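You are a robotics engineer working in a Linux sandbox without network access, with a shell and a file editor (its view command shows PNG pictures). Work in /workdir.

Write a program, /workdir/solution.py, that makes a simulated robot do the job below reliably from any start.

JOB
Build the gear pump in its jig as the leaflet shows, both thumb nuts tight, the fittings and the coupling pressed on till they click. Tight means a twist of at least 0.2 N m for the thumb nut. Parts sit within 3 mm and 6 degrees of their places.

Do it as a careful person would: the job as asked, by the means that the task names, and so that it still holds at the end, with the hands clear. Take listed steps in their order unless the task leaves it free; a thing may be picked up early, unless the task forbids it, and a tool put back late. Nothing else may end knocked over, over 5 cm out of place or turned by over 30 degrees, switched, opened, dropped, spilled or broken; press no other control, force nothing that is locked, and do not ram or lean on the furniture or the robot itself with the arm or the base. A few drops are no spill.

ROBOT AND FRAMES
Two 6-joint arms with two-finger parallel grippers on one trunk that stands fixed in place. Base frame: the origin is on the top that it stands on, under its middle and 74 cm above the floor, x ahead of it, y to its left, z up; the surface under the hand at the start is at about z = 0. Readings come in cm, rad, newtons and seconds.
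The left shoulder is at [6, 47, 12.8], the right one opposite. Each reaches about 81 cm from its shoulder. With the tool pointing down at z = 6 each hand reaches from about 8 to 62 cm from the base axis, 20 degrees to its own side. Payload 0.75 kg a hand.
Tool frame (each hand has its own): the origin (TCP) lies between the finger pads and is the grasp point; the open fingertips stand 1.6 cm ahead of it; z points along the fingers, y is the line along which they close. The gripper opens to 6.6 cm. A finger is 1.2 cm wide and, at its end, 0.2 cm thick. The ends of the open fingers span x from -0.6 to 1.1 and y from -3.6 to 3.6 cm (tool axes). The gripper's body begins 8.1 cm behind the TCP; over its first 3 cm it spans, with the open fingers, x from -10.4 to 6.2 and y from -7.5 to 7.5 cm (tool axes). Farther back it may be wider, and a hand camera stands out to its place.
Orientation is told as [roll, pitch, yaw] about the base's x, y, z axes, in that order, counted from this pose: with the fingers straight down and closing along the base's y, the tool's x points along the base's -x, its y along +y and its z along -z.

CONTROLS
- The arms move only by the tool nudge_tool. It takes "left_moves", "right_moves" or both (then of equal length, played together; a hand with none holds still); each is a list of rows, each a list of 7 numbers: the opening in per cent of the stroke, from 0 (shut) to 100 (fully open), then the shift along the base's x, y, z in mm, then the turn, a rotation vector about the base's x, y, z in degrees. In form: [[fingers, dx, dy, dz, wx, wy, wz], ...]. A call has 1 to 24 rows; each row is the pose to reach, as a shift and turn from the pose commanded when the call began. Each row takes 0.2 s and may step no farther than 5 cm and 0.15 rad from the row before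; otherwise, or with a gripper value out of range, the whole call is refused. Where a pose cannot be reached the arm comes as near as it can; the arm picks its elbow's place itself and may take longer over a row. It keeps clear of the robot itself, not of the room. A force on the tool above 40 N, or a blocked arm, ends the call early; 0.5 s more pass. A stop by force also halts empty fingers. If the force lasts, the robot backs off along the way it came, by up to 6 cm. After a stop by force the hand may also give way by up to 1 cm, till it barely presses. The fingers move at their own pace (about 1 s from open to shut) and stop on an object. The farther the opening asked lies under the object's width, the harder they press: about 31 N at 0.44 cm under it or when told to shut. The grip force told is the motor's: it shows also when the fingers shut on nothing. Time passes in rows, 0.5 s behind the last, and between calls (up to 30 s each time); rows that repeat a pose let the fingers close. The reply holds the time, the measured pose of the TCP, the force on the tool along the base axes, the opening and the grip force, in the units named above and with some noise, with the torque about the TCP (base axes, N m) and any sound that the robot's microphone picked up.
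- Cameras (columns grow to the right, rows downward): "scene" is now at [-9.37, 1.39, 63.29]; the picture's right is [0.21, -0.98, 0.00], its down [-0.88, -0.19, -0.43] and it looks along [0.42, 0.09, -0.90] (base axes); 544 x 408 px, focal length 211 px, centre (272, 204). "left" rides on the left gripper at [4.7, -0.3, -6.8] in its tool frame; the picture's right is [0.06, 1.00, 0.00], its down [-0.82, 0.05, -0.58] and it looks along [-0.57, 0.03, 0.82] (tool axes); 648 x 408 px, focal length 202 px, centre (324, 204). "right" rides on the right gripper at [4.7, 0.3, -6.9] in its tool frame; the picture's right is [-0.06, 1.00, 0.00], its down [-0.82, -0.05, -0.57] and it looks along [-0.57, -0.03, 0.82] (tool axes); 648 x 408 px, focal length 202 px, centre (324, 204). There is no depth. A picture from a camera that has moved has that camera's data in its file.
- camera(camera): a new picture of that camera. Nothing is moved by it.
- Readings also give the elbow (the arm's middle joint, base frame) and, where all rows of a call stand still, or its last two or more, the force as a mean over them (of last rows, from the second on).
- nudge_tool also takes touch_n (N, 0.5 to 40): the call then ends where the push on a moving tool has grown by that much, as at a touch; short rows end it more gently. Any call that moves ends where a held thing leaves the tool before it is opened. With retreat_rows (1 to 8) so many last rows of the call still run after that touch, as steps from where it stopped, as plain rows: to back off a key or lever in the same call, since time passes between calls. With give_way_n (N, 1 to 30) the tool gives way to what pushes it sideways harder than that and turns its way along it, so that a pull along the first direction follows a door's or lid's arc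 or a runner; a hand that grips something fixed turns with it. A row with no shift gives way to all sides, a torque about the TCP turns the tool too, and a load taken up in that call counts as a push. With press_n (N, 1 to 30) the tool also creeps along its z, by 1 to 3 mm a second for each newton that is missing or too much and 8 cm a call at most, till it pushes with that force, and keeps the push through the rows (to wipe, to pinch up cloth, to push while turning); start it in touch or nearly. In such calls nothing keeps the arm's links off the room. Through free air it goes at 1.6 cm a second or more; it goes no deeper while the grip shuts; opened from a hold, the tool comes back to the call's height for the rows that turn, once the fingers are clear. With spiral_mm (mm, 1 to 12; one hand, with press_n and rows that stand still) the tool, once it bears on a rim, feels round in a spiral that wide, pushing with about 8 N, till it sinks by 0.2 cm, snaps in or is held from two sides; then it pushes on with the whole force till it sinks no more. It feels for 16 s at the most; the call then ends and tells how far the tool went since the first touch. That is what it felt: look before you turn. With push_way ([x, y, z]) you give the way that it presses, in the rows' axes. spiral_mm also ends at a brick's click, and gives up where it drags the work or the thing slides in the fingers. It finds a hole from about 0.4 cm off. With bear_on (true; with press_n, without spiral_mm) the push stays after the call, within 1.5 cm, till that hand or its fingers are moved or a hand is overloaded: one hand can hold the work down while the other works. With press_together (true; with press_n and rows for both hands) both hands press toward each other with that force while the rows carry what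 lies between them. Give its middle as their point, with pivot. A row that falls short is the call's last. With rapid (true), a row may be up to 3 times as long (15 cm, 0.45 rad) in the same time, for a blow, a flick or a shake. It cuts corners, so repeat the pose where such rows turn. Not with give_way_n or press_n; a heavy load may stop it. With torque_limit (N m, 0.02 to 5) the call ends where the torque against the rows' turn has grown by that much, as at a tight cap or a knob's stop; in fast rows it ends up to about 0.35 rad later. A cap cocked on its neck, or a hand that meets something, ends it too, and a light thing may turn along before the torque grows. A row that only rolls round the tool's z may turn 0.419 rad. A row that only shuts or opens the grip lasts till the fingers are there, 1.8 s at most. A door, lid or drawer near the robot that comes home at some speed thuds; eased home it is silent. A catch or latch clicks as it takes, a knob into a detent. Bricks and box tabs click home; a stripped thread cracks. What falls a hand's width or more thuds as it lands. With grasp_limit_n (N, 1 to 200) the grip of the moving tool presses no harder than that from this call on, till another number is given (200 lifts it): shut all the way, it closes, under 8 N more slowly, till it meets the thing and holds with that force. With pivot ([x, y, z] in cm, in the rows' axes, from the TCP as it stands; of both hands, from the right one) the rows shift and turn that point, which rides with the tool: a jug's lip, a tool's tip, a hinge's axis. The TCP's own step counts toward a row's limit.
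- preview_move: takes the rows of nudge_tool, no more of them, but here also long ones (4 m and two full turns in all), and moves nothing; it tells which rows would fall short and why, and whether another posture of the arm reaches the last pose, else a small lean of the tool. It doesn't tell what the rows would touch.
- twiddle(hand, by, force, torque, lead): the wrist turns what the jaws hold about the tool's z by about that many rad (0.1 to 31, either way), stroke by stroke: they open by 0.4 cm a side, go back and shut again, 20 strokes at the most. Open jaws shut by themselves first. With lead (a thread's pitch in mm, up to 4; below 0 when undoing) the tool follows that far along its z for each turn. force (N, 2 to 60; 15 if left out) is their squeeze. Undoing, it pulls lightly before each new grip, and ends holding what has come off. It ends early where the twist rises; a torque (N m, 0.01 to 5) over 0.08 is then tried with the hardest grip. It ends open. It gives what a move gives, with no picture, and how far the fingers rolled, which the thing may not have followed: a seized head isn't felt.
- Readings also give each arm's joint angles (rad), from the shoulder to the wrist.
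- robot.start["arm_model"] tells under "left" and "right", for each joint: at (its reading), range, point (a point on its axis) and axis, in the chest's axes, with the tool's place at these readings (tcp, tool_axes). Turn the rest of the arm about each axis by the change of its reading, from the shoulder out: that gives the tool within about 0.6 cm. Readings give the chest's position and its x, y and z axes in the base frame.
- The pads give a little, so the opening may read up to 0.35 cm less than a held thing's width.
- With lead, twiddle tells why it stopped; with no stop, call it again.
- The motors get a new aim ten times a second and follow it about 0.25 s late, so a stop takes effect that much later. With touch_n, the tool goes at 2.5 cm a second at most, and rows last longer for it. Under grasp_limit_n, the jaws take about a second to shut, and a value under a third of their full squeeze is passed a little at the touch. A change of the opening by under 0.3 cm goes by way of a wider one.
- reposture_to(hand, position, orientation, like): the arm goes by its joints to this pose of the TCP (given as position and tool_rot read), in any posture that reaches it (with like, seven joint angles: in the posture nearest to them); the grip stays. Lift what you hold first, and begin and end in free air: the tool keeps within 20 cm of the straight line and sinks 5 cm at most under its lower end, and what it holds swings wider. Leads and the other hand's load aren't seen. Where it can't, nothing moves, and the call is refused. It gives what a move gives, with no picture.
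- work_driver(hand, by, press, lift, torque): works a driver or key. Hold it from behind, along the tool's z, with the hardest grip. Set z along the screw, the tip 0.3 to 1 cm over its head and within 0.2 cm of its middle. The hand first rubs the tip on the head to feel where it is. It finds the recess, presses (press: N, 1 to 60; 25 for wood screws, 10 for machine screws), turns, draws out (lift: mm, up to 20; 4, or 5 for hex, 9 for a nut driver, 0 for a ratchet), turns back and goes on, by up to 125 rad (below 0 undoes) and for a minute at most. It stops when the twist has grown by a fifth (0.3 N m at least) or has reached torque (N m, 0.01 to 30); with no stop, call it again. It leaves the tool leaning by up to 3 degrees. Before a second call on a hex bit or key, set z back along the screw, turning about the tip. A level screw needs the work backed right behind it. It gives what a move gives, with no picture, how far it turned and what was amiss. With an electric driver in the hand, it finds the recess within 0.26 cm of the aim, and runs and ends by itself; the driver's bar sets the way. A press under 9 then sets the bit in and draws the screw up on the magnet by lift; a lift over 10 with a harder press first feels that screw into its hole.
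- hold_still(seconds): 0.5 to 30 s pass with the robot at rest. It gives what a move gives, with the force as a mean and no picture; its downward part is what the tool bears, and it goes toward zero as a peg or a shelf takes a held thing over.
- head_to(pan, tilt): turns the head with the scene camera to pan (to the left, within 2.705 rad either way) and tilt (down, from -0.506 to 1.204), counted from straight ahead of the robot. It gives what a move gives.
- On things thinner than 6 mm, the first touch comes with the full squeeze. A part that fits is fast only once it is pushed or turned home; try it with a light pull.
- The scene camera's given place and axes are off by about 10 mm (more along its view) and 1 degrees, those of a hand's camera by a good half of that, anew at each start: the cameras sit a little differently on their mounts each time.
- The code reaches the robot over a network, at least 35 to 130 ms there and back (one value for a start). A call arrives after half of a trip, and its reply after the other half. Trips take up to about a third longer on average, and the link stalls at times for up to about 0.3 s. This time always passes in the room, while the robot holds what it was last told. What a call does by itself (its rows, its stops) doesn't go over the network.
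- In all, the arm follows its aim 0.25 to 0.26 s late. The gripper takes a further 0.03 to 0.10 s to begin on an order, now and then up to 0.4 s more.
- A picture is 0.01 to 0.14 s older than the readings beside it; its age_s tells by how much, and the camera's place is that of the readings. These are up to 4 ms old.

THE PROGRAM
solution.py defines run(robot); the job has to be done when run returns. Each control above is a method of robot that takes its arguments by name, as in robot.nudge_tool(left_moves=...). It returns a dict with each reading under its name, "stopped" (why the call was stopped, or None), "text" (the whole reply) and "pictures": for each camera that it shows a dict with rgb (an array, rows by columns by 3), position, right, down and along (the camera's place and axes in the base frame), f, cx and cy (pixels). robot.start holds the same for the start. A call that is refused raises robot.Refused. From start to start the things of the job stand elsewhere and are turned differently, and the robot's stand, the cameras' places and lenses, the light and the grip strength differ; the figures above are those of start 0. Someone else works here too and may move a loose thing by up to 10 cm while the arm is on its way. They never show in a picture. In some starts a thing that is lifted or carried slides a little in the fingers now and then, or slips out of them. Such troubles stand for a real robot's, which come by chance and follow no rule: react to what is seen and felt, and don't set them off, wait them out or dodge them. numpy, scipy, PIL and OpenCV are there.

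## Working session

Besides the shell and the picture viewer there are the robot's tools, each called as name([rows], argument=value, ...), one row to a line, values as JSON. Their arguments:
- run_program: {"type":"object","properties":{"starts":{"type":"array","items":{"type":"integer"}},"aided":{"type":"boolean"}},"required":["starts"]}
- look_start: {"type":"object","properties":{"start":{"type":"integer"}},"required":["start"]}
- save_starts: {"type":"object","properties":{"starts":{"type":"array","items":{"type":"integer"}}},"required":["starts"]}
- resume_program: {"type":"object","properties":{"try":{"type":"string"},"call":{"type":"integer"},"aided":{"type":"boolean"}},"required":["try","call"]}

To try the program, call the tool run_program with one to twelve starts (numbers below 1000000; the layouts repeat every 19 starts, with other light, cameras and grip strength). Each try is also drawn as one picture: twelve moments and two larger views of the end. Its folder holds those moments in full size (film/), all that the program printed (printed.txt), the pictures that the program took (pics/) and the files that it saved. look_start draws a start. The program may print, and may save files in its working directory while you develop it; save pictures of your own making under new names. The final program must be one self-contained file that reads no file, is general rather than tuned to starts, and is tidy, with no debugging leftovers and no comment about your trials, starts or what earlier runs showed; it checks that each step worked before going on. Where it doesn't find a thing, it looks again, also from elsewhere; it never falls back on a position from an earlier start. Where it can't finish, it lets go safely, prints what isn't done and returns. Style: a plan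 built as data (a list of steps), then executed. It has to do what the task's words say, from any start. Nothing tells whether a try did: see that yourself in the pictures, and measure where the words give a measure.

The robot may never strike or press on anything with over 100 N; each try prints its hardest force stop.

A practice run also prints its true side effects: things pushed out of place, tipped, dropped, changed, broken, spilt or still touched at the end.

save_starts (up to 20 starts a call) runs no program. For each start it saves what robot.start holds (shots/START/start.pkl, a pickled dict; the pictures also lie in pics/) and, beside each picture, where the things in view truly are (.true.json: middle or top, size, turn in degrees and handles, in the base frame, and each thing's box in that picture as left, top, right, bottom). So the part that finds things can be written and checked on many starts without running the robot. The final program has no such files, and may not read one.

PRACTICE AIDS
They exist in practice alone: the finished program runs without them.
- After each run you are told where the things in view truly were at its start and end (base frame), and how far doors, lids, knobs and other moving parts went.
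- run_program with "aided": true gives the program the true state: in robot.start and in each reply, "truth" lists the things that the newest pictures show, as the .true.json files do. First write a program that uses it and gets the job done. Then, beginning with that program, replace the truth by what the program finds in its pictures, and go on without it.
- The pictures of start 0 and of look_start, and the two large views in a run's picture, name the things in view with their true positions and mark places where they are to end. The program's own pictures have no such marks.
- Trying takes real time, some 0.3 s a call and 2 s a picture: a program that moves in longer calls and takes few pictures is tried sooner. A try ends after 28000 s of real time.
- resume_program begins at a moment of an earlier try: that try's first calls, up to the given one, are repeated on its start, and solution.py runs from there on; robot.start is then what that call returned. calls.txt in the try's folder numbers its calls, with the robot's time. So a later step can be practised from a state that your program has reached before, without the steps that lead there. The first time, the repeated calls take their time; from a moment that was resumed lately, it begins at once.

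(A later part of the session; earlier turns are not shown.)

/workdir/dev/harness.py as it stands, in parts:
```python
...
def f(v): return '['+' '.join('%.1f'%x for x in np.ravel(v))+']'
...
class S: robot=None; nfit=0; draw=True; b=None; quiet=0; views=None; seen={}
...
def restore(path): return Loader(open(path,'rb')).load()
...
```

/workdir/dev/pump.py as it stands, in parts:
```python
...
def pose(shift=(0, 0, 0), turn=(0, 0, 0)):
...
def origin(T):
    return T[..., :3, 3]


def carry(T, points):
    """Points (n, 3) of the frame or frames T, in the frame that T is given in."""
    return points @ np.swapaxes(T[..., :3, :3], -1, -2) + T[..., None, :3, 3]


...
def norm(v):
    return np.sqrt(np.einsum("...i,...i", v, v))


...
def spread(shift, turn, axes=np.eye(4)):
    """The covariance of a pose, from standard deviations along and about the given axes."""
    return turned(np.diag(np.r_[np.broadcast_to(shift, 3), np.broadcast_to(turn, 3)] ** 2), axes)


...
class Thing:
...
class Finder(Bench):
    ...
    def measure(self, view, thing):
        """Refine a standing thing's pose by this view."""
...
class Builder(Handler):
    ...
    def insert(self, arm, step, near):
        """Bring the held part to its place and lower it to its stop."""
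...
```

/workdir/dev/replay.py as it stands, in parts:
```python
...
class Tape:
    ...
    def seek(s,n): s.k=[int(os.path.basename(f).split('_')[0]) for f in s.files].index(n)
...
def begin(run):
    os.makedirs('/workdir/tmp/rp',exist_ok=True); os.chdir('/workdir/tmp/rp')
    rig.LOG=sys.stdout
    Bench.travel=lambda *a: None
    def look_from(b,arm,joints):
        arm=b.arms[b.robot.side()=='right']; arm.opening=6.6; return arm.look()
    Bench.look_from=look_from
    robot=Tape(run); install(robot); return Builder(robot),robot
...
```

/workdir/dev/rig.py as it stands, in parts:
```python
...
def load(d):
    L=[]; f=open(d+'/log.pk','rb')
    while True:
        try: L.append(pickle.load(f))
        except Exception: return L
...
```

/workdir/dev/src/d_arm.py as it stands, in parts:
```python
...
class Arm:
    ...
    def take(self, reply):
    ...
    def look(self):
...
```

```bash
cd /workdir && cat dev/src/g_handling.py; cat dev/replay.py; cat tmp/n1.py
```

```text
# ---------------------------------------------------------------- picking and placing

OVERHEAD = 9.2      # a load that is carried this high clears the pump
SLIDES = lattice((-3.2, 3.2), (-7.5, 7.5), [-8.1])     # the robot keeps these corners of the gripper far from its shoulder
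RELAY = 9.0         # the strain that makes it worth putting a thing down on the way


@dataclass
class Hold:
    """A way to take a thing from where it is to where it is to be."""
    arm: Arm
    take: np.ndarray    # the tool's pose at either end
    put: np.ndarray
    start: np.ndarray   # the thing's pose at either end
    goal: np.ndarray
    strain: float


def tool_for(kind, held, goal, near):
    """The tool's pose, turned much as near is, at which a thing held so is at goal."""
    if kind.round:
        now = near @ held
        return moved(now, np.r_[origin(goal) - origin(now), np.cross(now[:3, 2], goal[:3, 2])]) @ inv(held)
    poses = goal @ kind.spins @ inv(held)
    return poses[np.argmin(norm(gap(near, poses)[:, 3:]))]


def top_over(thing, tool):
    """How far the top of a thing stands above the point where that tool pinches."""
    return carry(thing.pose, thing.kind.shape.corners)[:, 2].max() - carry(tool, thing.kind.pinch[None])[0, 2]


class Handler(Finder):
    setbacks = 0        # with each of them, other ways to turn the hand are favoured

    def strain(self, arm, poses, opening, width, obstacles):
        """How awkward each of these poses of the tool is; infinite where it cannot be had."""
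        joints = arm.joints_for(poses)
        room = np.minimum(arm.room(joints), arm.room(arm.joints_for(pose(3.5 * Z) @ poses)) + 0.05)
        good = (room > 0.04) & (poses[..., 2, 2] < -0.5)
        points, shut = hand_points(min(opening, STROKE)), hand_points(width)
        points = np.r_[points, shut[shut[:, 2] > 0]]
        clear = np.minimum(clearance(poses[good], points, obstacles, 1.2), carry(poses[good], points[points[:, 2] < 0])[..., 2].min(-1))
        clear = np.minimum(clear, clearance(inv(poses[good]), spikes(obstacles), [(fingers(min(opening, STROKE)), pose())], 1.2) + 0.3)
        berth = norm((carry(poses[good], SLIDES) - arm.shoulder)[..., :2]).min(-1)
        strains = np.full(good.shape, np.inf)
        strains[good] = (3 * (1.2 - clear) ** 2 + 60 * np.maximum(0.2 - clear, 0) + 6 * np.maximum(0.3 - room[good], 0)
                         + 2 * np.maximum(12 - berth, 0) ** 2 + joints[good][:, 3] ** 2 + 0.05 * np.abs(joints[good][:, 5])
                         + 0.5 * min(self.setbacks, 2) * (1 + np.cos(2 * joints[good][:, 5] + 2.4 * self.setbacks)))
        return strains

    def best_hold(self, thing, start, goal, arms, steepest):
        """The least awkward way to take the thing from start to goal, leaning no more than steepest there."""
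        kind, obstacles, holds = thing.kind, self.obstacles(thing), []
        fallen = tilt(start) > 0.3 and kind.turns > 2
        grips, bearings, leans = lattice([kind.grip, kind.height / 2][:1 + fallen], kind.bearings, np.radians(np.arange(-180, 180, 7.5))).T
        grasps = along(Z, grips) @ about(Z, bearings) @ about(Y, leans) @ DOWN @ pose(-kind.pinch)
        extras = fallen * (kind.grip - grips + min(self.setbacks, 2) * (1 + np.cos(5 * leans + 4 * grips + 2.4 * self.setbacks)))
        ends = [T @ kind.spins @ grasps[:, None] for T in (start, goal)]
        leans = [np.pi - tilt(poses) for poses in ends]
        fair = (leans[0].min(1) < (max(kind.steepest, 0.41) if tilt(start) < 0.1 and tilt(goal) < 0.1 else 1)) & (leans[1].min(1) < steepest)
        shies = along(Z, [0, max(0.5 - kind.grip, 0)])
        for arm in arms:
            strains = [self.strain(arm, shy @ poses[fair], kind.width + gape, kind.width, obstacles)
                       + lean[fair] + 3 * lean[fair] ** 2 + 30 * poses[fair][..., 2, 1] ** 2
                       for poses, shy, gape, lean in zip(ends, shies, (1.8, 0.8), leans)]
            totals = strains[0].min(1) + strains[1].min(1) + extras[fair]
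            if np.isfinite(totals).any():
                best = np.argmin(totals)
                take, put = (poses[fair][best, np.argmin(strain[best])] for poses, strain in zip(ends, strains))
                holds.append(Hold(arm, take, put, start, goal, totals[best]))
        return min(holds, key=lambda hold: hold.strain, default=Hold(None, start, goal, start, goal, np.inf))

    def free_spots(self, thing, near):
        """A few places on the bench with room for a hand, where both arms come."""
        spots = lattice(np.arange(12, 44, 2), np.arange(-24, 25, 2), [0])
        size = thing.kind.radius
        room = clearance(pose(spots), np.array([[0, 0, 0.3], [0, 0, 2]]), self.obstacles(thing), size + 5) - size
        reach = np.max([norm((spots - arm.shoulder)[:, :2]) for arm in self.arms], 0)
        merit, chosen = room - 0.4 * np.maximum(reach - 54, 0) - 0.02 * norm(spots - near), []
        for _ in range(3):
            chosen.append(spots[np.argmax(merit)])
            merit[norm(spots - chosen[-1]) < 5] = -np.inf
        return chosen

    def next_hold(self, thing, goal):
        """The hold that takes the thing to goal, or else to a place from which that is easier."""
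        kind = thing.kind
        starts = [thing.pose] + [thing.pose @ kind.flip] * int(kind.flips and tilt(thing.pose) > 1.3)
        options = [(hold.strain, hold) for hold in (self.best_hold(thing, start, goal, self.arms, kind.steepest) for start in starts)]
        if min(strain for strain, _ in options) > RELAY:
            yaws = about(Z, np.arange(4) * np.pi / 2)
            stances = np.r_[yaws[:4 if kind.turns == 1 else 1], yaws[:4 * (tilt(thing.pose) > 0.6 and kind.turns > 2)] @ kind.lying]
            for T in (pose(self.free_spots(thing, origin(thing.pose)))[:, None] @ stances).reshape(-1, 4, 4):
                if tilt(T) < 0.1:
                    onward = self.best_hold(thing, T, goal, self.arms, kind.steepest).strain
                else:
                    onward = self.best_hold(thing, T, pose(origin(T) * [1, 1, 0]), self.arms, 1.0).strain + RELAY + 3
                firsts = [self.best_hold(thing, start, T, self.arms, 1.0) for start in starts]
                options += [(first.strain + RELAY - 2 + onward, first) for first in firsts]
        least, best = min(options, key=lambda option: option[0])
        if least > 80:
            raise Lost(thing, "lies where no hand can take it")
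        return best

    def reach_up(self, arm, T, *rises):
        """Joints for T raised by the first of these heights that the arm can reach."""
        joints = arm.joints_for(along(Z, rises) @ T)
        return joints[np.argmax(arm.room(joints) > 0)]

    def rise(self, arm, height):
        """Go straight up, as far as the arm can."""
        arm.line(arm.tool_at(self.reach_up(arm, arm.tool, *np.linspace(height, 0.2, 8))), 0.9)

    def lift(self, arm):
        """Raise the arm's load off its footing; from the pump, above all that stands there."""
        corners = carry(inv(self.jig) @ arm.tool @ arm.load.pose, arm.load.kind.shape.corners)
        on_pump = (np.abs(corners.mean(0)[:2]) < (3.5, 7.5)).all()
        self.rise(arm, max(OVERHEAD - corners[:, 2].min(), 1) if on_pump else 2.5)

    def first_look(self, arm, thing, take, over):
        """Look at the thing from above the grasp, and from another side than the grasp itself will."""
        shifts = lattice((-3.5, -2, 0), (-2.5, 0, 2.5), (-4, -2.5, -1))
        poses = pose(over * Z) @ take @ pose(shifts)
        joints, middle = arm.joints_for(poses), carry(thing.pose, thing.kind.middle[None])[0]
        rows = View(arm.lens, pose()).project(carry(inv(poses @ arm.mount), middle[None]))[:, 0, 1]
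        parallax = norm(unit(origin(poses @ arm.mount) - middle) - unit(origin(take @ arm.mount) - middle))
        merit = (parallax - 0.03 * shifts[:, 2] - 0.02 * np.maximum(65 - rows, 0) - 9 * (arm.room(joints) < 0)
                 - 0.06 * np.abs(shifts[:, 1]) + clearance(poses, hand_points(STROKE)[::2], self.obstacles(), 2))
        self.travel(arm, joints[np.argmax(merit)])
        return arm.look()

    def grasp(self, thing, hold, steepest):
        """Look at the thing and close the fingers on it. Returns the hold as it came out."""
        kind, arm, thing.pose = thing.kind, self.take_turn(hold.arm), hold.start
        over = top_over(thing, hold.take) + 1.3
        arm.grip = min(100 * (kind.width + 1.8) / STROKE, 100)
        self.measure(self.first_look(arm, thing, hold.take, over), thing)
        hold, before = self.best_hold(thing, thing.pose, hold.goal, [arm], steepest), thing.pose
        if hold.strain > 70:
            raise Trouble(f"the {arm.side} hand cannot take the {kind.name} as it lies")
        self.travel(arm, self.reach_up(arm, hold.take, over + 1.5, over + 0.5))
        arm.line(pose(over * Z) @ hold.take)
        self.measure(arm.look(), thing)
        take = tool_for(kind, inv(hold.take) @ before, thing.pose, hold.take)
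        take[2, 3] += max(0.06 - carry(take, hand_points(kind.width))[:, 2].min(), 0)
        arm.line(pose(0.7 * Z) @ take, 0.8)
        arm.settle(take, kind.pinch, 0.1, 2)
        if arm.lower(take, kind.pinch) < 0.4:
            arm.set_opening(0)
        if not arm.grips(kind):
            self.withdraw(arm, kind.width + 1.8, over)
            raise Lost(thing, "was missed by the fingers")
        held = inv(arm.tool) @ thing.pose
        held[1, 3] -= carry(held, kind.grip * Z[None])[0, 1]
        thing.pose, thing.doubt = held, turned(thing.doubt, inv(arm.tool)) + spread((0.04, 0.03, 0.04), (0.01, 0.015, 0.02))
        self.things.remove(thing)
        arm.load = thing
        return hold

    def gauge(self, arm, joints, play=0.35):
        """Look at the load on the way to above these joint values.

        Tells whether it was made out, and whether it has slid down or turned (by up to play) in the fingers.
        """
        thing, kind, views = arm.load, arm.load.kind.bare(), []
        tool, pinch = arm.tool_at(joints), pose(kind.pinch)
        height = OVERHEAD + tool[2, 3] - carry(tool @ thing.pose, kind.shape.corners)[:, 2].min()
        for nearer in (8, 4, 0):
            self.travel(arm, self.raised(arm, joints, height, nearer))
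            views.append(arm.look())
            views[-1].camera, views[-1].blockers = arm.mount, [(fingers(arm.opening), pose())]
        firm, guesses = recognise(views, kind, thing.pose, thing.doubt + spread((0.04, 0.01, 0.04), (0.003, 0.01, 0.005))), []
        drops = np.arange(-0.6, 1.5, 0.04)
        for angle in np.arange(-play, play, 0.05):
            T = pinch @ about(Y, angle) @ inv(pinch) @ thing.pose
            poses = along(-tool[2, :3] * [1, 0, 1], drops) @ T
            scores = joint_likeness(views, kind, T, 1.0)(poses) - 0.1 * abs(angle) - 0.03 * np.abs(drops)
            guesses.append((scores.max(), poses[np.argmax(scores)]))
        slid = best_of(recognise(views, kind, T, thing.doubt + pivoted(spread((0.02, 0.01, 0.06), (0.003, 0.025, 0.005)), T, origin(inv(T) @ pinch)))
                       for _, T in sorted(guesses, key=lambda guess: -guess[0])[:2])
        found = slid if slid.merit > firm.merit + 0.13 else firm
        thing.pose, thing.doubt = found.pose, found.covariance
        return found.merit > 0.28, found is slid

    def withdraw(self, arm, opening, rise):
        arm.set_opening(opening)
        self.rise(arm, rise)

    def unload(self, arm):
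        """Count the arm's load as standing where it is."""
        thing, arm.load = arm.load, None
        thing.pose, thing.doubt = arm.tool @ thing.pose, spread(0.12, 0.02)
        self.things.append(thing)
        return thing

    def let_go(self, arm, thing):
        if arm.load:
            self.unload(arm)
        self.withdraw(arm, thing.kind.width + 0.8, top_over(thing, arm.tool) + 2)

    def set_down(self, arm, goal, near):
        """Put the arm's load on the bench, with the tool turned much as near is."""
        thing = arm.load
        seen, _ = self.gauge(arm, self.reach_up(arm, tool_for(thing.kind, thing.pose, goal, near), 3, 2))
        put = tool_for(thing.kind, thing.pose, goal, near)
        self.travel(arm, self.reach_up(arm, put, 3, 2))
        arm.line(pose(1.0 * Z) @ put, 0.8)
        arm.settle(put, origin(thing.pose), 0.2)
        for push in (0.25, 0.8):
            if arm.lower(pose(-0.6 * Z) @ put, origin(thing.pose), 0.35, push) < 0.85:
                break
        resting = put @ thing.pose
        self.let_go(arm, thing)
        thing.pose, thing.doubt = resting, spread((0.25, 0.25, 0.1), 0.02)
        if not seen:
            raise Lost(thing, "was put down without being made out")

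    def put_aside(self, arm):
        """Put the arm's load on a free part of the bench."""
        self.lift(arm)
        self.gauge(arm, arm.joints, 1.6)
        thing, kind, foot = arm.load, arm.load.kind, origin(arm.tool @ arm.load.pose)
        stances = about(Z, np.arange(16) * np.pi / 8)[:, None] @ np.array([pose(), kind.lying][:1 + (kind.turns > 2)])
        goals = (pose(self.free_spots(thing, foot))[:, None] @ stances.reshape(-1, 4, 4)).reshape(-1, 4, 4)
        tools = goals @ inv(thing.pose)
        best = np.argmin(self.strain(arm, tools, kind.width + 0.8, kind.width, self.obstacles()) + 5 * tilt(goals))
        self.set_down(arm, goals[best], tools[best])
"""Offline replay of a run's pictures: no motion."""
import sys,os,glob,json; sys.path.insert(0,'/workdir/dev')
from harness import *
class Tape:
    class Refused(Exception): pass
    def __init__(s,run):
        no=int(run.split('start')[1]); s.start=pickle.load(open(f'/workdir/shots/{no}/start.pkl','rb'))
        s.files=sorted(glob.glob(f'/workdir/runs/{run}/pics/*.png'),key=lambda f:int(os.path.basename(f).split('_')[0]))[3:]
        s.k=0; s.n=0; s.now=rig.all_truth(no).values(); s.seen=rig.all_truth(no)
    def pic(s,f):
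        p=json.load(open(f[:-4]+'.json')); p['rgb']=cv2.imread(f)[:,:,::-1].copy(); return p
    def seek(s,n): s.k=[int(os.path.basename(f).split('_')[0]) for f in s.files].index(n)
    def camera(s,camera):
        f=s.files[s.k]; s.k+=1; s.n=int(os.path.basename(f).split('_')[0])
        return {'pictures':{camera:s.pic(f)}}
    def side(s): return os.path.basename(s.files[s.k])[:-4].split('_')[1]
    def head_to(s,**k): pass
def begin(run):
    os.makedirs('/workdir/tmp/rp',exist_ok=True); os.chdir('/workdir/tmp/rp')
    rig.LOG=sys.stdout
    Bench.travel=lambda *a: None
    def look_from(b,arm,joints):
        arm=b.arms[b.robot.side()=='right']; arm.opening=6.6; return arm.look()
    Bench.look_from=look_from
    robot=Tape(run); install(robot); return Builder(robot),robot
if __name__=='__main__':
    b,robot=begin(sys.argv[1]); b.survey()
    for a in b.arms:
        print(a.side,'errors',f(a.errors*np.r_[[57.3]*6,[10]*3,[57.3]*3,[10]*3,[57.3]*3]),'mount',f(gap(a.told_mount,a.mount)*MM))
        for s in b.sightings:
            if s[0] is a: print('   ',f(b.jig_slopes(a,s[1],s[2])[0]*MM),f(origin(a.tool_at(s[1]))))
    print(f(origin(b.jig)))
    open(f'/workdir/tmp/rp/{sys.argv[1]}.pk','wb').write(pickled(b))
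import sys,glob; sys.path.insert(0,'/workdir/dev')
import rig, numpy as np
from scipy.spatial.transform import Rotation as R
for d in sys.argv[1:]:
    L=rig.load('/workdir/runs/'+d); print('==',d)
    idx=[i for i,(n,kw,r,t) in enumerate(L) if 'torque_limit' in kw]
    groups=np.split(np.array(idx),np.flatnonzero(np.diff(idx)>30)+1)
    for g in groups:
        side=[k for k in L[g[0]][1] if k.endswith('moves')][0].split('_')[0]
        p0=np.array(L[g[0]-1][2][side+'_position']); print(' nut',side,p0)
        for i in range(g[0]-3,g[-1]+2):
            n,kw,r,t=L[i]
            if n!='nudge_tool': continue
            rows=np.array(kw[side+'_moves'])
            print('  ',i,'ROLL' if 'torque_limit' in kw else 'back' if 'rapid' in kw else '    ',len(rows),'g%3.0f'%rows[-1,0],np.round(rows[-1,1:4],1),'pos',np.round(10*(np.array(r[side+'_position'])-p0),1),'F',r[side+'_wrist_force'],'T',r[side+'_ft_torque'],'w',r[side+'_gripper_width'],'q7',r[side+'_joint angles'][-1],(r['stopped'] or '')[:30])
```

```bash
cd /workdir && cat dev/src/f_finding.py; cat dev/src/e_bench.py
```

```text
# ---------------------------------------------------------------- finding things

CELL = 0.25
CELLS = lattice(np.arange(-8, 72, CELL), np.arange(-56, 56, CELL), [0]).reshape(320, 448, 3)
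ROUGH = spread((0.6, 0.6, 0.15), (0.004, 0.004, 0.07))     # how well a chart tells a pose
LIKELY = 0.7                                                # the merit from which a thing counts as found
JITTER = spread(0.04, 0.002)                                # what one move adds to the doubt of a pose
NOTHING = Fit(pose(), ROUGH, ROUGH, 0, 0)
FAMILY = {"steel": 1, "white": 1, "red": 2, "orange": 2, "bronze": 2, "brass": 2, "warm": 2, "blue": 4, "black": 8, "mat": 16}
EVERY_FAMILY = 31


class Chart:
    """Several views of the bench laid over each other, with what is known blanked out."""

    def __init__(self, views, furniture):
        self.views = views
        self.blanked = [view.covered(view.blockers + furniture, 4) * np.uint8(EVERY_FAMILY) for view in views]

    def blank(self, kind, T):
        """Where this thing shows, the pictures tell nothing more of its families of paints."""
        families = EVERY_FAMILY if kind is LEAFLET else sum({FAMILY["steel"]} | {FAMILY[paint] for paint, _, _ in kind.marks})
        for view, blanked in zip(self.views, self.blanked):
            margin = 1 + int(0.5 * view.focal / norm(origin(T) - origin(view.camera)))
            blanked[view.covered([(kind.shape, T)], min(margin, 8))] |= families

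    def layer(self, paint, z, slack):
        """How much of a paint shows at each cell of that height, or within slack cells of it."""
        total, weights = 0.0, 0.04
        for view, blanked in zip(self.views, self.blanked):
            back, clear = inv(view.camera), (blanked & FAMILY[paint]) == 0
            plane = np.c_[back[:3, 1] * CELL, back[:3, 0] * CELL, carry(back, CELLS[0, :1] + z * Z)[0]]
            warp = np.array([[view.focal, 0, view.centre[0]], [0, view.focal, view.centre[1]], [0, 0, 1]]) @ plane
            weight, values = (cv2.warpPerspective(np.float32(image), warp, CELLS.shape[1::-1], flags=cv2.INTER_LINEAR | cv2.WARP_INVERSE_MAP)
                              for image in (clear, view.paints[paint] * clear))
            sight = origin(view.camera) - z * Z - CELLS[::4, ::4]
            sharpness = (sight @ view.camera[:3, 2] < -1) * np.clip(sight[..., 2] * 600 / norm(sight) ** 3, 0, 1)
            weight *= cv2.resize(sharpness, CELLS.shape[1::-1])
            total, weights = total + weight * cv2.dilate(values, np.ones((2 * slack + 1,) * 2)), weights + weight
        return total / weights / 255

    def spots(self, kind, allowed, count=4):
        """The few poses on the allowed cells at which the paints tell best of a standing thing of this kind."""
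        slight, stride, edge = kind.shape.corners[:, 0].max() < 0.7, 1 if kind.turns > 2 else 2, 100
        layers = [np.pad(self.layer(paint, spots[0, 2], int(slight and weight > 0)), edge) for paint, spots, weight in kind.marks]
        angles = [0.0] if kind.turns > 2 else np.radians(np.arange(0, 360 / kind.turns, 4))
        cells, allowed = CELLS[::stride, ::stride], allowed[::stride, ::stride]
        scores = np.zeros((len(angles), *allowed.shape), np.float32)
        for angle, sheet in zip(angles, scores):
            for layer, (_, spots, weight) in zip(layers, kind.marks):
                for row, column in np.rint(carry(about(Z, angle), spots)[:, :2] / CELL).astype(int) + edge:
                    sheet += weight / len(spots) * layer[row:row + CELLS.shape[0]:stride, column:column + CELLS.shape[1]:stride]
        best = (cv2.blur(scores[0], (3, 3)) if slight else scores.max(0)) * allowed
        least, poses = max(0.5 * best.max(), 0.15), []
        while len(poses) < count and best.max() > least:
            row, column = np.unravel_index(np.argmax(best), best.shape)
            poses.append(pose(cells[row, column], angles[np.argmax(scores[:, row, column])] * Z))
            best *= norm(cells - cells[row, column]) > max(kind.radius, 2.5)
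        return poses


def cells_of(shape, T, margin, z):
    """The cells that lie within margin of a shape at that height."""
    cells = norm(CELLS - origin(T) * [1, 1, 0]) < norm(shape.corners).max() + 1
    cells[cells] = shape.distance(carry(inv(T), CELLS[cells] + z * Z)) < margin
    return cells


def best_views(views, kind, T, others):
    """The few views that show a thing at this pose largest and most whole."""
    points = carry(T, kind.shape.corners[::1 + len(kind.shape.corners) // 24])
    return sorted(views, key=lambda view: view.sees(points, others).mean() ** 2 / norm(origin(T) - origin(view.camera)))[-4:]


def height_at(relief, points):
    row, column = np.moveaxis(np.rint((points - CELLS[0, 0])[..., :2] / CELL).astype(int), -1, 0)
    return relief[row.clip(0, len(relief) - 1), column.clip(0, len(relief[0]) - 1)]


class Finder(Bench):

    def overview(self):
        """A picture from the head, with both arms out of the way."""
        for arm in self.arms:
            self.park(arm)
        self.robot.head_to(pan=0.0, tilt=1.1)
        picture = self.robot.camera(camera="scene")["pictures"]["scene"]
        return View(picture, camera_pose(picture))

    def floor(self):
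        """The cells on which a loose thing may stand."""
        free = (CELLS[..., 0] > -6) & (CELLS[..., 0] < 62) & (np.abs(CELLS[..., 1]) < 50)
        for shape, T in self.furniture + [(thing.kind.shape, thing.pose) for thing in self.things if thing.kind.height > 10]:
            free &= ~cells_of(shape, T, -0.3, 1.0)
        return free & ~cells_of(JIG, self.jig, 0, 2.0)

    def rough_out(self, scene):
        """Find the jig and the leaflet in the head's picture."""
        poses = Chart([scene], self.furniture).spots(STAND, self.floor() & (np.abs(CELLS[..., 1]) < 30), 1)
        if not poses:
            raise Trouble("the jig is not to be seen")
        self.jig = poses[0] @ about(Z, wrapped(heading(poses[0]), np.pi) - heading(poses[0]))
        self.take_stock([scene], [LEAFLET])

    def true_up(self, scene):
        """Correct the head camera's pose by the jig, whose place the hands have measured."""
        covariance = spread(1.0, 0.015)
        start = climb(contrast(scene, JIG, self.jig, 2), self.jig, covariance, count=1000)
        found = fit([scene], JIG, self.jig, covariance, start, (3, 2, 1.5))
        if found.support > 0.5:
            scene.camera = self.jig @ inv(found.pose) @ scene.camera
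        return scene

    def chart(self, views):
        """A chart of these views without the things that are known."""
        chart = Chart(views, self.furniture)
        for kind, T in [(STAND, self.jig)] + [(thing.kind, thing.pose) for thing in self.things]:
            chart.blank(kind, T)
        return chart

    def homes(self, kind):
        """The empty places on the holders that things of this kind are kept on."""
        holder, places = HOLDERS.get(kind, (None, []))
        poses = [thing.pose @ pose(place) for thing in self.things if thing.kind is holder for place in places]
        return [T for T in poses if all(norm(origin(T) - origin(thing.pose)) > 1 for thing in self.things)]

    def guesses(self, kind, T):
        """The poses that a standing thing may have that is roughly at T."""
        poses = [T @ about(Z, angle) for angle in {1: (0, np.pi), 2: (0, np.pi / 2), 12: TOOTH * np.arange(3) / 3}.get(kind.turns, [0])]
        if JIG.distance(origin(inv(self.jig) @ T) + 0.4 * Z) < 0.8 and T[2, 3] < 0.3:
            poses += [pose(PLATE_TOP * Z) @ each for each in poses]
        return poses

    def standing(self, chart, kind):
        """The best fit of a thing of this kind that stands upright on the chart."""
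        tall, others, fits = kind.height > 10, self.obstacles(), [NOTHING]
        doubt = spread((1.5, 1.5, 0.05), (0.004, 0.004, 0.07)) if tall else ROUGH
        for T in self.homes(kind) or chart.spots(kind, CELLS[..., 0] > self.jig[0, 3] if tall else self.floor()):
            views = best_views(chart.views, kind, T, others)
            fits += [recognise(views, kind, guess, doubt, others) for guess in self.guesses(kind, T)]
        waist = kind.shape.corners * [0.7, 0.7, 0] + kind.middle
        return best_of(found for found in fits if found is NOTHING or clearance(found.pose, waist, [(JIG, self.jig)]) > -0.1)

    def take_stock(self, views, kinds):
        """Find a standing thing for each of these kinds. Returns the kinds for which the views show none."""
        chart, missing = self.chart(views), []
        for kind in kinds:
            found = self.standing(chart, kind)
            if found.merit > LIKELY * (0.6 if kind.turns == 12 else 1):
                self.things.append(Thing(kind, found.pose, ROUGH))
                chart.blank(kind, found.pose)
            else:
                missing.append(kind)
        return missing

    def survey(self):
        """Calibrate both arms and find what stands on the bench."""
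        scene, views = self.overview(), []
        self.rough_out(scene)
        for arm in self.arms:
            views += [(arm, view) for view in self.calibrate(arm)]
        views = self.sweep(self.floor(), [arm.place(view) for arm, view in views], 12)
        self.things = []
        for kind in self.take_stock(views + [self.true_up(scene)], STOCK):
            if kind.width:
                with suppress(Missing):
                    self.search(kind)

    def measure(self, view, thing):
        """Refine a standing thing's pose by this view."""
        rough, others = thing.doubt is ROUGH, self.obstacles(thing)
        found = best_of(recognise([view], thing.kind, T, thing.doubt + JITTER, others) for T in (self.guesses(thing.kind, thing.pose) if rough else [thing.pose]))
        shift = norm(gap(thing.pose, found.pose)[:2])
        if found.merit < (0.75 if rough else 0.45) or (shift > 0.8 and not rough):
            raise Lost(thing)
        thing.pose, thing.doubt = found.pose, found.covariance

    def sweep(self, cells, views, looks):
        """Add pictures from the hands to the views till these cells are well seen."""
        spots = CELLS[::12, ::12][cells[::12, ::12]]

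        def sharpness(cameras, lens):
            local = carry(inv(cameras), spots)
            heights = origin(cameras)[..., 2:]
            seen = lens.read(~lens.covered(lens.blockers, 4), lens.project(carry(lens.camera, local))) * (local[..., 2] > 1)
            return seen * np.minimum(heights * 800 / norm(local) ** 3, 1)

        options = []
        for arm in self.arms:
            joints = self.vantages(arm, self.random.choice(spots, 500) + self.random.uniform((-12, -12, 15), (12, 12, 24), (500, 3)))
            options.append((joints, sharpness(arm.tool_at(joints) @ arm.mount, arm.field())))
        seen, chosen = sum((sharpness(view.camera, view) for view in views), np.zeros(len(spots))), []
        for _ in range(looks):
            gains = [(np.exp(-seen) * (1 - np.exp(-gain))).sum(-1) for _, gain in options]
            side = np.argmax([gain.max(initial=0) for gain in gains])
            if len(gains[side]):
                joints, gain = options[side]
                chosen.append((side, joints[np.argmax(gains[side])]))
                seen = seen + gain[np.argmax(gains[side])]
        return views + [self.look_from(self.arms[side], joints) for side, joints in sorted(chosen, key=lambda pair: (pair[0], pair[1][5]))]

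    # ------------------------------------------------------------ things gone astray

    def close_ups(self, place, size, height):
        """Three pictures of a place from near by but above that height, from sides as unlike as can be had."""
        places = place * [1, 1, 0] + self.random.uniform((-14, -14, max(height + 4, 8)), (14, 14, 20), (3000, 3))
        marks, options = circle(size, place[2] + 0.5, place, 8), []
        for arm in self.arms:
            joints = self.vantages(arm, places, marks, 3.0)
            eyes = origin(arm.tool_at(joints) @ arm.mount)
            hidden = ~unhidden(eyes, place + Z, self.obstacles())
            sights, chosen = unit(eyes - place), []
            merit = sights[:, 2] - 0.05 * norm(eyes - place) - hidden
            for _ in range(min(3, len(joints))):
                unlike = np.min([norm(sights - sights[index]) for index in chosen] + [np.full(len(joints), 0.9)], 0)
                chosen.append(np.argmax(merit + 1.5 * unlike))
            options.append(((merit[chosen] + 3).sum(), arm, joints[chosen]))
        _, arm, chosen = max(options, key=lambda option: option[0])
        return [self.look_from(arm, joints) for joints in sorted(chosen, key=lambda joints: joints[5])]

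    def relief(self):
        """For each cell, the top of what is known to stand on it."""
        heights = np.zeros(CELLS.shape[:2])
        for shape, T in self.obstacles()[len(self.furniture):]:
            near = norm(CELLS - origin(T) * [1, 1, 0]) < norm(shape.corners).max()
            for solid in shape.solids:
                over = solid.hides(carry(inv(T), CELLS[near] - Z), origin(inv(T) @ pose(origin(T) + 1000 * Z)), 0)
                heights[near] = np.maximum(heights[near], over * carry(T, solid.corners)[:, 2].max())
        return heights

    def inspect(self, kind, place, span, likely):
        """The best fit of a thing of this kind within span of a place, however it lies, or in one of the likely poses."""
        relief, others, corners = self.relief(), self.obstacles(), kind.shape.corners
        skin = np.r_[corners, corners * [1, 1, 0] + kind.middle, corners * [0.5, 0.5, 1]]
        views = self.close_ups(place * [1, 1, 0] + Z * height_at(relief, place), min(span / 2 + kind.radius, 5), kind.height)
        if not views:
            return NOTHING
        views = [view.overlook(others) for view in views]
        spots, guesses = place * [1, 1, 0] + lattice(*[np.arange(-span, span + 0.1, 0.25)] * 2, [0]), []
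        for T in kind.attitudes():
            points = carry(T, skin)
            lifts = (height_at(relief, spots[:, None] + points) - points[:, 2]).max(1)
            raised = lifts > 0.1 - points[:, 2].min()
            poses = pose(np.r_[spots - points[:, 2].min() * Z, spots[raised] + np.outer(lifts[raised], Z)]) @ T
            scores = joint_likeness(views, kind, pose(place * [1, 1, 0] + np.median(lifts) * Z) @ T, 2.0)(poses)
            scores -= 0.5 * np.maximum(-clearance(poses, skin[::7], others, 0.1) - 0.4, 0)
            guesses.append((scores.max(), poses[np.argmax(scores)]))
        likely = [T for T in [*likely, *self.homes(kind)] if norm((origin(T) - place)[:2]) < span + 2]
        fits = []
        for T in [T for _, T in sorted(guesses, key=lambda guess: -guess[0])[:6]] + likely:
            rough = recognise(views, kind, T, pivoted(spread(0.25, 0.15), T, kind.middle), others).pose
            fits += [recognise(views, kind, each, pivoted(spread(0.08, 0.05), each, kind.middle), others)
                     for each in ([rough] if kind.flips or kind.turns < 12 else [rough, rough @ kind.flip])]
        for found in fits:
            middle = carry(found.pose, kind.middle[None])[0]
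            if all(norm((middle - origin(T))[:2]) > 1 for T in likely):
                depth = -min(clearance(found.pose, skin, others), carry(found.pose, skin)[:, 2].min())
                found.merit -= 1.5 * max(depth - 0.2, 0)
            found.merit -= 0.1 * sum(other is kind and norm(middle - spot) < 1.5 for other, spot in self.letdowns)
        return max(fits, key=lambda found: found.merit + 0.1 * np.log1p(found.support * found.count))

    def recount(self, views, cells):
        """Find anew the loose things that stand on these cells; one that is not found keeps its place."""
        for thing in sorted(self.things, key=lambda thing: STOCK.index(thing.kind)):
            if not thing.fitted and tilt(thing.pose) < 0.1 and height_at(cells, origin(thing.pose)):
                self.things.remove(thing)
                if self.take_stock(views, [thing.kind]):
                    self.things.append(thing)

    def leads(self, kind, last):
        """Places worth a close look for a thing of this kind, each with the span to search, from near its last place to all over."""
        floor = self.floor()
        rounds = [(floor, 16)] * 2
        if last is not None:
            rounds.insert(0, (floor & (norm((CELLS - last)[..., :2]) < 15), 6))
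            yield last, 3.0
        for cells, looks in rounds:
            views = self.sweep(cells, [], looks) + ([self.true_up(self.overview())] if cells is floor else [])
            self.recount(views, cells)
            chart = self.chart(views)
            found = self.standing(chart, kind)
            places = [origin(T) for T in [found.pose] * int(found.merit > 0.5) + chart.spots(kind.blot(), cells, 3)]
            yield from ((place, 2.0) for index, place in enumerate(places) if not index or norm((place - places[0])[:2]) > 1.5)
            yield from ((place, 5.0) for place in carry(self.jig, lattice([0], (0, -7, 7), [0]))
                        if cells is floor or norm((place - last)[:2]) < 15)

    def search(self, kind, last=None, likely=()):
        """Find a thing of this kind that is not among the known ones."""
        found = NOTHING
        for count, (place, span) in enumerate(self.leads(kind, last)):
            found = best_of([found, self.inspect(kind, place, span, likely)])
            if found.merit > 0.95 - 0.025 * count:
                break
        if found.merit < 0.6:
            raise Missing(f"the {kind.name} is nowhere to be seen")
        T = found.pose @ kind.flip if kind.flips and tilt(found.pose) > np.pi / 2 else found.pose
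        self.things.append(Thing(kind, T, found.covariance + JITTER))
        return self.things[-1]


# ---------------------------------------------------------------- the bench

class Bench:
    """The robot's arms and what it knows of the things before it."""

    def __init__(self, robot):
        self.robot = robot
        self.arms = [Arm(robot, side) for side in ("left", "right")]
        self.furniture = [(MAST, pose())] + [(ARM_FOOT, pose(arm.shoulder * [1, 1, 0])) for arm in self.arms]
        self.random = np.random.default_rng(0)
        self.jig = pose()
        self.sightings = []
        self.letdowns = []      # the kinds and places of things that were not to be had where they seemed to be
        self.things = []        # all that stands or lies about; what an arm holds is its load

    def obstacles(self, but=None):
        return self.furniture + [(JIG, self.jig)] + [(thing.kind.shape, thing.pose) for thing in self.things if thing is not but]

    # ------------------------------------------------------------ getting about

    def raised(self, arm, q, height, nearer=0):
        """Joints that hold the tool as q does but that high, and nearer to the shoulder by that much or as need be."""
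        T = arm.tool_at(q)
        inward = unit((arm.shoulder - origin(T)) * [1, 1, 0])
        poses = pose(Z * max(0, height - T[2, 3]) + np.outer(nearer + np.arange(14), inward)) @ T
        options = arm.joints_for(poses)
        good = (arm.room(options) > 0) & (np.abs(options[:, 5] - q[5]) < 1)
        return options[np.argmax(good)] if good.any() else q

    def travel(self, arm, goal):
        """Go to these joint values by the shortest of a few routes that keeps clear of everything."""
        arm.fix_aim()
        points = hand_points(max(arm.opening, arm.grip * STROKE / 100))[::2]
        points = np.r_[points, carry(arm.load.pose, arm.load.kind.shape.corners)] if arm.load else points
        obstacles, start = self.obstacles(), arm.joints

        def leeway(joints):
            poses = arm.tool_at(joints)
            return np.minimum(clearance(poses, points, obstacles), carry(poses, points)[..., 2].min(-1))

        routes = [[goal]]
        for height in (12, 16, 21):
            up, over = self.raised(arm, start, height), self.raised(arm, goal, height)
            middle = (up + over) / 2
            inner = arm.joints_for(pose(np.r_[24, arm.shoulder[1] * 0.4, height + 3]) @ DOWN)
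            routes += [[up, goal], [over, goal], [up, over, goal], [up, np.r_[inner[:5], middle[5]], over, goal]]
        ends, merits = leeway(np.array([start, goal])), []
        for route in routes:
            stops = [start, *route]
            joints = np.concatenate([np.linspace(a, b, 3 + int(25 * np.abs(b - a).max())) for a, b in zip(stops, stops[1:])])
            way = origin(arm.tool_at(joints))
            wanted = np.minimum(ends[0] + 0.3 * norm(way - way[0]), ends[1] + 0.3 * norm(way - way[-1])) - 0.2
            merits.append((leeway(joints) - np.minimum(wanted, 3)).min())
            if merits[-1] >= 0:
                break
        if not arm.swing(*routes[np.argmax(merits)]):
            raise Trouble(f"the {arm.side} arm was stopped on its way")

    def park(self, arm):
        goal = arm.joints_for(pose((33, arm.shoulder[1], 25)) @ DOWN)
        if np.abs(goal - arm.joints)[:5].max() > 0.15:
            self.travel(arm, np.r_[goal[:5], np.clip(arm.joints[5], -1.6, 1.6)])

    def take_turn(self, arm):
        for other in self.arms:
            if other is not arm:
                self.park(other)
        return arm

    def vantages(self, arm, places, marks=None, room=4.5):
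        """Joints that hold the open hand at these places, turned at random, with room about it and the marks in sight."""
        leans, yaws = self.random.uniform(-0.4, 0.4, places.shape) * [1, 1, 0], self.random.uniform(-np.pi, np.pi, len(places))
        poses = pose(places, leans) @ about(Z, yaws) @ DOWN
        joints = arm.joints_for(poses)
        keep = (arm.room(joints) > 0.05) & (np.abs(joints[:, 3]) < 0.7)
        if marks is not None:
            seen = arm.field().sees(carry(inv(poses), marks).reshape(-1, 3))
            keep &= seen.reshape(len(poses), -1).mean(1) > 0.9
        keep[keep] = clearance(poses[keep], hand_points(STROKE)[::2], self.obstacles(), room + 0.5) > room
        return joints[keep]

    def look_from(self, arm, joints):
        self.take_turn(arm).grip = 100.0
        self.travel(arm, joints)
        return arm.look()

    # ------------------------------------------------------------ calibration

    def jig_misses(self, arm, joints, seen, values):
        """How far the jig, seen from the camera at these joints, lies from where the values have it."""
        return gap(pose((*values[18:20], 0), Z * values[20]), arm.tool_at(joints, values[:18]) @ arm.mount @ seen)

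    def jig_slopes(self, arm, joints, seen):
        values = np.r_[arm.errors, self.jig[:2, 3], heading(self.jig)]
        misses = self.jig_misses(arm, joints, seen, values)
        slopes = [self.jig_misses(arm, joints, seen, values + 1e-5 * step) - misses for step in np.eye(21)]
        return misses, np.stack(slopes, -1) / 1e-5

    def learn(self, arm, view, found):
        """Add a sighting of the jig."""
        blur = spread(0.05, 0.002)
        weight = inv(np.eye(6) + found.information @ blur) @ found.information
        self.sightings.append((arm, view.joints, inv(view.camera) @ found.pose, weight))
        self.reckon()

    def reckon(self):
        """Work out both arms' errors and the jig's place from all sightings."""
        prior = np.r_[ERROR_SPREAD, ERROR_SPREAD, 3, 3, 0.3] ** -2.0
        for wary in (False, False, True):
            normal = np.diag(prior)
            pull = -prior * np.r_[self.arms[0].errors, self.arms[1].errors, 0, 0, 0]
            for index, each in enumerate(self.arms):
                own = [sighting[1:] for sighting in self.sightings if sighting[0] is each]
                if own:
                    joints, seen, weights = map(np.array, zip(*own))
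                    misses, slopes = self.jig_slopes(each, joints, seen)
                    weights = weights / (1 + np.einsum("ni,nij,nj->n", misses, weights, misses) / 30)[:, None, None] ** wary
                    columns = np.r_[18 * index + np.arange(18), 36, 37, 38]
                    normal[np.ix_(columns, columns)] += np.einsum("nia,nij,njb->ab", slopes, weights, slopes, optimize=True)
                    pull[columns] -= np.einsum("nia,nij,nj->a", slopes, weights, misses)
            change = np.linalg.solve(normal, pull)
            for index, each in enumerate(self.arms):
                each.errors = each.errors + change[18 * index:18 * index + 18]
            self.jig = moved(self.jig, np.r_[change[36:38], 0, 0, 0, change[38]])
        self.covariance = inv(normal)

    def doubt(self, arm):
        """The covariance of this arm's errors and of the jig's place."""
        if not self.sightings:
            return np.diag(np.r_[ERROR_SPREAD, 1.5, 1.5, 0.05] ** 2)
        columns = np.r_[18 * self.arms.index(arm) + np.arange(18), 36, 37, 38]
        return self.covariance[np.ix_(columns, columns)]

    def calibrate(self, arm, looks=7):
        """Look at the jig from the places that tell most about the arm's errors. Returns the views."""
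        arm.find_mount([arm.lens])
        shifts = self.random.uniform((-24, -30, 13), (10, 30, 22), (2500, 3))
        marks = carry(self.jig, lattice((-4, 0, 4), (-9, -3, 3, 9), [1.5]))
        joints, views = self.vantages(self.take_turn(arm), origin(self.jig) + shifts[norm(shifts) < 30], marks), []
        blur, done = spread(0.08, 0.004), 0
        for _ in range(2 * looks):
            poses = arm.tool_at(joints)
            slopes = self.jig_slopes(arm, joints, inv(poses @ arm.mount) @ self.jig)[1]
            gain = np.linalg.slogdet(slopes @ self.doubt(arm) @ np.swapaxes(slopes, 1, 2) + blur)[1]
            gain -= 0.25 * np.abs(joints - arm.joints).max(1)
            if not done:
                gain = -norm((origin(poses @ arm.mount) - origin(self.jig))[:, :2])
            choice = np.argmax(gain)
            view, joints = self.look_from(arm, joints[choice]), np.delete(joints, choice, 0)
            slopes = self.jig_slopes(arm, view.joints, inv(view.camera) @ self.jig)[1]
            covariance = slopes @ self.doubt(arm) @ slopes.T + 2 * blur
            start = climb(contrast(view, JIG, self.jig, 6 if not done else 3), self.jig, covariance, count=400 if done else 1500)
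            found = fit([view], JIG, self.jig, 4 * covariance, start, (6, 4, 3, 2, 1.5))
            if found.support > 0.55 and found.count > 100:
                self.learn(arm, view, found)
                views.append(view)
                done += 1
            if done == looks:
                arm.find_mount([arm.lens] + [view.picture for view in views])
                self.reckon()
                return views
        raise Trouble(f"the {arm.side} camera could not make out the jig")
```

```bash
cd /workdir && ls runs/035_start88 runs/035_start88/ck; ls runs/035_start88/pics | grep png | tr '\n' ' '; tail -40 runs/035_start88/dbg.txt; cat dev/rig.py
```

```text
runs/035_start88:
calls.txt
ck
dbg.txt
film
film.png
fits
gauge
insp
log.pk
pics
printed.txt
solution.py

runs/035_start88/ck:
105.pk
149.pk
186.pk
219.pk
327.pk
413.pk
458.pk
65.pk
000_left.png 000_right.png 000_scene.png 007_scene.png 010_left.png 013_left.png 015_left.png 018_left.png 021_left.png 023_left.png 026_left.png 031_right.png 035_right.png 038_right.png 040_right.png 043_right.png 045_right.png 048_right.png 054_left.png 058_left.png 060_left.png 063_left.png 065_left.png 068_left.png 072_right.png 074_right.png 076_right.png 079_right.png 081_right.png 083_right.png 086_right.png 089_right.png 096_right.png 098_right.png 100_right.png 104_right.png 113_right.png 128_right.png 133_left.png 136_left.png 144_left.png 146_left.png 149_left.png 152_left.png 161_left.png 177_left.png 180_right.png 184_right.png 192_right.png 194_right.png 196_right.png 199_right.png 201_right.png 217_right.png 221_right.png 224_right.png 234_right.png 236_right.png 238_right.png 241_right.png 243_right.png 253_right.png 255_right.png 258_right.png 267_right.png 269_right.png 271_right.png 274_right.png 275_right.png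 287_right.png 290_right.png 296_right.png 300_right.png 304_right.png 307_right.png 312_right.png 315_right.png 320_right.png 324_right.png 329_right.png 332_right.png 339_right.png 342_right.png 345_right.png 368_right.png 371_right.png 374_right.png 380_right.png 383_right.png 385_right.png 388_right.png 391_right.png 400_right.png 403_right.png 410_right.png 413_right.png 419_right.png 423_right.png 429_right.png 432_right.png 438_right.png 442_right.png 448_right.png 451_right.png 463_left.png 465_left.png 467_left.png 471_right.png 474_right.png 480_right.png 502_right.png 506_scene.png   c370 lower [-0.7 -2.0 -3.2 0.7 0.5 -0.0] z 8.03 F [-6.6 -8.3 -2.8] w 3.83
  c372 settle [-0.9 -0.5 2.2 -1.3 -0.1 0.2]
  c373 shut -> 2.54 25.8N
  c379 lower [0.5 1.5 -3.5 1.5 0.3 0.0] z 7.90 F [-1.0 0.9 0.9] w 3.75
  c381 settle [0.2 -0.2 4.8 -1.2 -0.4 0.3]
  c382 shut -> 2.6 25.0N
  c388 lower [-1.4 -0.9 -5.7 1.0 0.7 -0.0] z 7.58 F [-4.7 -6.1 -1.4] w 3.81
  c390 settle [-0.9 0.2 5.9 -1.2 -0.2 0.2]
  c391 shut -> 2.61 25.0N
  c397 lower [1.6 -0.0 -6.3 1.1 -0.0 0.0] z 7.42 F [-1.6 -2.2 0.5] w 3.8
  c399 settle [0.4 -0.1 7.8 -1.1 -0.6 -0.1]
  c400 shut -> 2.53 25.7N
  c406 lower [-0.9 -0.8 -8.2 1.0 0.7 -0.0] z 7.13 F [-2.4 -2.5 -1.0] w 3.73
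  c408 settle [-1.8 -0.4 8.1 -1.3 0.0 0.3]
  c409 shut -> 2.61 25.4N
  c411 ! {'stopped': 'stopped in row 13 (right hand): the held thing left the tool; the commanded pose is now the measured one'}
TROUBLE c413 the thumb nut has left the fingers
== c413 recover t 664 cpu 33 14:14
  #67 c421 INSPECT thumb nut at [35.8 -9.4 6.7] -> [37.0 -11.0 6.0] merit 1.05 sup 0.86 n312 err [0.3 -0.4 0.3] tilt 0/0 cpu 52
  accept False 0.04 0.03
  TRUTH thumb nut [0.0 -5.4] z [6.0, 8.4] yaw -70.0 tilt 0
  TRUTH thumb nut [0.0 5.4] z [6.0, 8.4] yaw 158.0 tilt 0
  hold thumb nut [37.0 -11.0 6.0] -> [37.0 -11.0 6.7] right 0.4 leans 0 0 yaws -137 -150
  #68 c424 measure thumb nut [-0.3 -0.5 0.7 0.0 -0.0 0.0] n73 merit 1.41 err [-0.0 -0.9 1.0] tilt 0/0
  hold thumb nut [37.0 -11.1 6.1] -> [37.0 -11.0 6.7] right 0.5 leans 0 0 yaws -137 -150
  #69 c427 measure thumb nut [-0.4 -0.3 0.2 0.1 0.0 -0.0] n109 merit 1.18 err [-0.4 -1.3 1.2] tilt 0/0
  c428 settle [-0.6 0.2 -8.4 0.2 -0.1 0.1]
  c430 lower [-0.0 -0.6 -0.8 0.2 -0.3 -0.1] z 7.84 F [0.8 0.2 3.9] w 4.49
  c431 shut -> 2.58 24.8N
  c432 ! {'stopped': 'stopped in row 3 (right hand): the torque grew by the amount asked; the commanded pose is now the measured one'}
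  TIGHTEN True 0.402:-0.17 0.398:0.25 0.418:0.32 0.450:0.29 0.484:0.30 0.515:0.31 0.541:0.36 0.583:0.13 0.604:0.26 0.634:0.39 0.670:0.26 0.704:0.20 0.741:0.18 0.761:0.24 0.796:0.26 0.817:0.32 0.859:-0.04 0.885:0.31 0.905:0.44 0.924:0.57
  SCREWED True 30.8 
  #70 c455 fit jig [-0.5 -0.1 -0.3 -0.1 0.1 -0.0] sup 0.99 n182
  #71 c455 check thumb nut [-0.0 -0.0 1.0 1.1 0.9 -0.0] n110 merit 1.30 err [-1.1 -0.3 0.7] tilt 1/0
  #72 c455 check thumb nut [5.1 0.4 1.4 1.0 2.0 -0.0] n110 merit 1.29 err [-2.3 -0.3 2.6] tilt 3/0
  accept True 0.00 0.00
  TRUTH thumb nut [0.1 -5.4] z [6.0, 8.4] yaw -73.0 tilt 0
  TRUTH thumb nut [0.0 5.4] z [6.0, 8.4] yaw 158.0 tilt 0
== c458 end t 745 cpu 53 14:16
rss 277
"""Logging proxy for development."""
import pickle,time,sys,os,numpy as np
def slim(r): return {k:v for k,v in r.items() if k not in('pictures','text') and (k!='truth' or r.get('pictures'))}
class Proxy:
    def __init__(s,robot):
        s._r=robot; s.start=robot.start; s.Refused=robot.Refused; s.seen={}; s.n=0; s.f=open('log.pk','wb'); s.tag=''
        s._note(robot.start); pickle.dump(('start',{},slim(robot.start),''),s.f)
    def _note(s,r):
        if r.get('truth'):
            s.now=r['truth']
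            for t in s.now: s.seen[(t['name'],round(t['centre'][0]),round(t['centre'][1]))]=t
    def __getattr__(s,name):
        fn=getattr(s._r,name)
        def call(**kw):
            s.n+=1
            w=time.time(); r=fn(**kw); s._note(r); s.last=r; s.tag=(w,time.time())
            pickle.dump((name,kw,slim(r),s.tag),s.f); s.f.flush()
            return r
        return call
def load(d):
    L=[]; f=open(d+'/log.pk','rb')
    while True:
        try: L.append(pickle.load(f))
        except Exception: return L
LOG=None
def say(*a,**k):
    global LOG
    if LOG is None: LOG=open('dbg.txt','w')
    print(*a,file=LOG,flush=True,**k)
np.set_printoptions(precision=2,suppress=True,linewidth=200)
def start_no():
    return int(os.path.basename(os.getcwd()).split('start')[1])
def all_truth(n):
    import json; th={}
    for c in ['scene','right','left']:
        for t in json.load(open(f'/workdir/shots/{n%19}/pics/000_{c}.true.json'))['things']: th[(t['name'],round(t['centre'][0]),round(t['centre'][1]))]=t
    return th
```

```bash
cd /workdir && cat > tmp/m1.py <<'EOF'
import sys,os,glob,json; sys.path.insert(0,'/workdir/dev')
from replay import *
for run in sys.argv[1:]:
    d='/workdir/runs/'+run; L=rig.load(d)
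    b,robot=begin(run)
    cks=sorted(int(os.path.basename(x)[:-3]) for x in glob.glob(d+'/ck/*.pk'))
    idx=[i+1 for i,(n,kw,r,t) in enumerate(L) if kw.get('rapid')]
    for i in idx:
        assert L[i][0]=='camera'
        b=restore(d+'/ck/%d.pk'%max(c for c in cks if c<i))[0]; S.b=b
        side=L[i][1]['camera']; arm=b.arms[side=='right']; arm.take(L[i-1][2]); arm.load=None
        robot.seek(i); robot.now=L[i][2].get('truth',[])
        v=arm.look()
        p=carry(inv(b.jig)@arm.tool,NUT.pinch[None])[0]
        stud=min(STUDS,key=lambda s:norm(p[:2]-s))
        tr=[t for t in robot.now if t['name']=='thumb nut' and norm(np.array(t['centre'][:2])-carry(b.jig,np.array([[*stud,0]]))[0,:2])<1.5]
        z=tr[0]['foot_top_z'][0] if tr else 6.3
        b.things=[t for t in b.things if t.kind is not NUT]
        for off in ((0,0,0),(0.25,-0.2,0.1)):
            nut=Thing(NUT,pose(carry(b.jig,np.array([[*stud,z]]))[0]+off),spread((0.15,0.15,0.05),0.005))
            try: b.measure(v,nut)
            except Lost: print('LOST')
        print('   pinch-nut',f(10*(carry(arm.tool,NUT.pinch[None])[0]-origin(nut.pose)-NUT.grip*Z)),'z',z,'w',arm.opening)
EOF
./py tmp/m1.py 035_start88 035_start89 2>&1 | tail -90
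```

```text
Traceback (most recent call last):
  File "/workdir/tmp/m1.py", line 12, in <module>
    robot.seek(i); robot.now=L[i][2].get('truth',[])
    ~~~~~~~~~~^^^
  File "/workdir/dev/replay.py", line 12, in seek
    def seek(s,n): s.k=[int(os.path.basename(f).split('_')[0]) for f in s.files].index(n)
                       ~~~~~~~~~~~~~~~~~~~~~~~~~~~~~~~~~~~~~~~~~~~~~~~~~~~~~~~~~~~~~~~^^^
ValueError: 254 is not in list
```

```bash
cd /workdir && sed -n 250,262p runs/035_start88/calls.txt | cut -c1-150; ./py - <<'EOF'
import sys; sys.path.insert(0,'/workdir/dev')
import rig
L=rig.load('/workdir/runs/035_start88')
for i in range(246,262): print(i,L[i][0],[k for k in L[i][1]])
EOF
```

```text
250 384.9 s nudge_tool
251 385.0 s camera
252 386.2 s nudge_tool
253 389.8 s nudge_tool
254 389.9 s camera
255 390.9 s nudge_tool
256 392.0 s nudge_tool
257 393.2 s nudge_tool
258 398.6 s nudge_tool
259 402.4 s nudge_tool
260 402.6 s camera
261 403.9 s nudge_tool
262 407.4 s nudge_tool
246 nudge_tool ['right_moves']
247 nudge_tool ['right_moves']
248 nudge_tool ['right_moves']
249 nudge_tool ['right_moves']
250 nudge_tool ['right_moves', 'torque_limit']
251 camera ['camera']
252 nudge_tool ['right_moves']
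253 nudge_tool ['right_moves', 'rapid']
254 camera ['camera']
255 nudge_tool ['right_moves']
256 nudge_tool ['right_moves']
257 nudge_tool ['right_moves']
258 nudge_tool ['right_moves', 'torque_limit']
259 nudge_tool ['right_moves', 'torque_limit']
260 camera ['camera']
261 nudge_tool ['right_moves']
```

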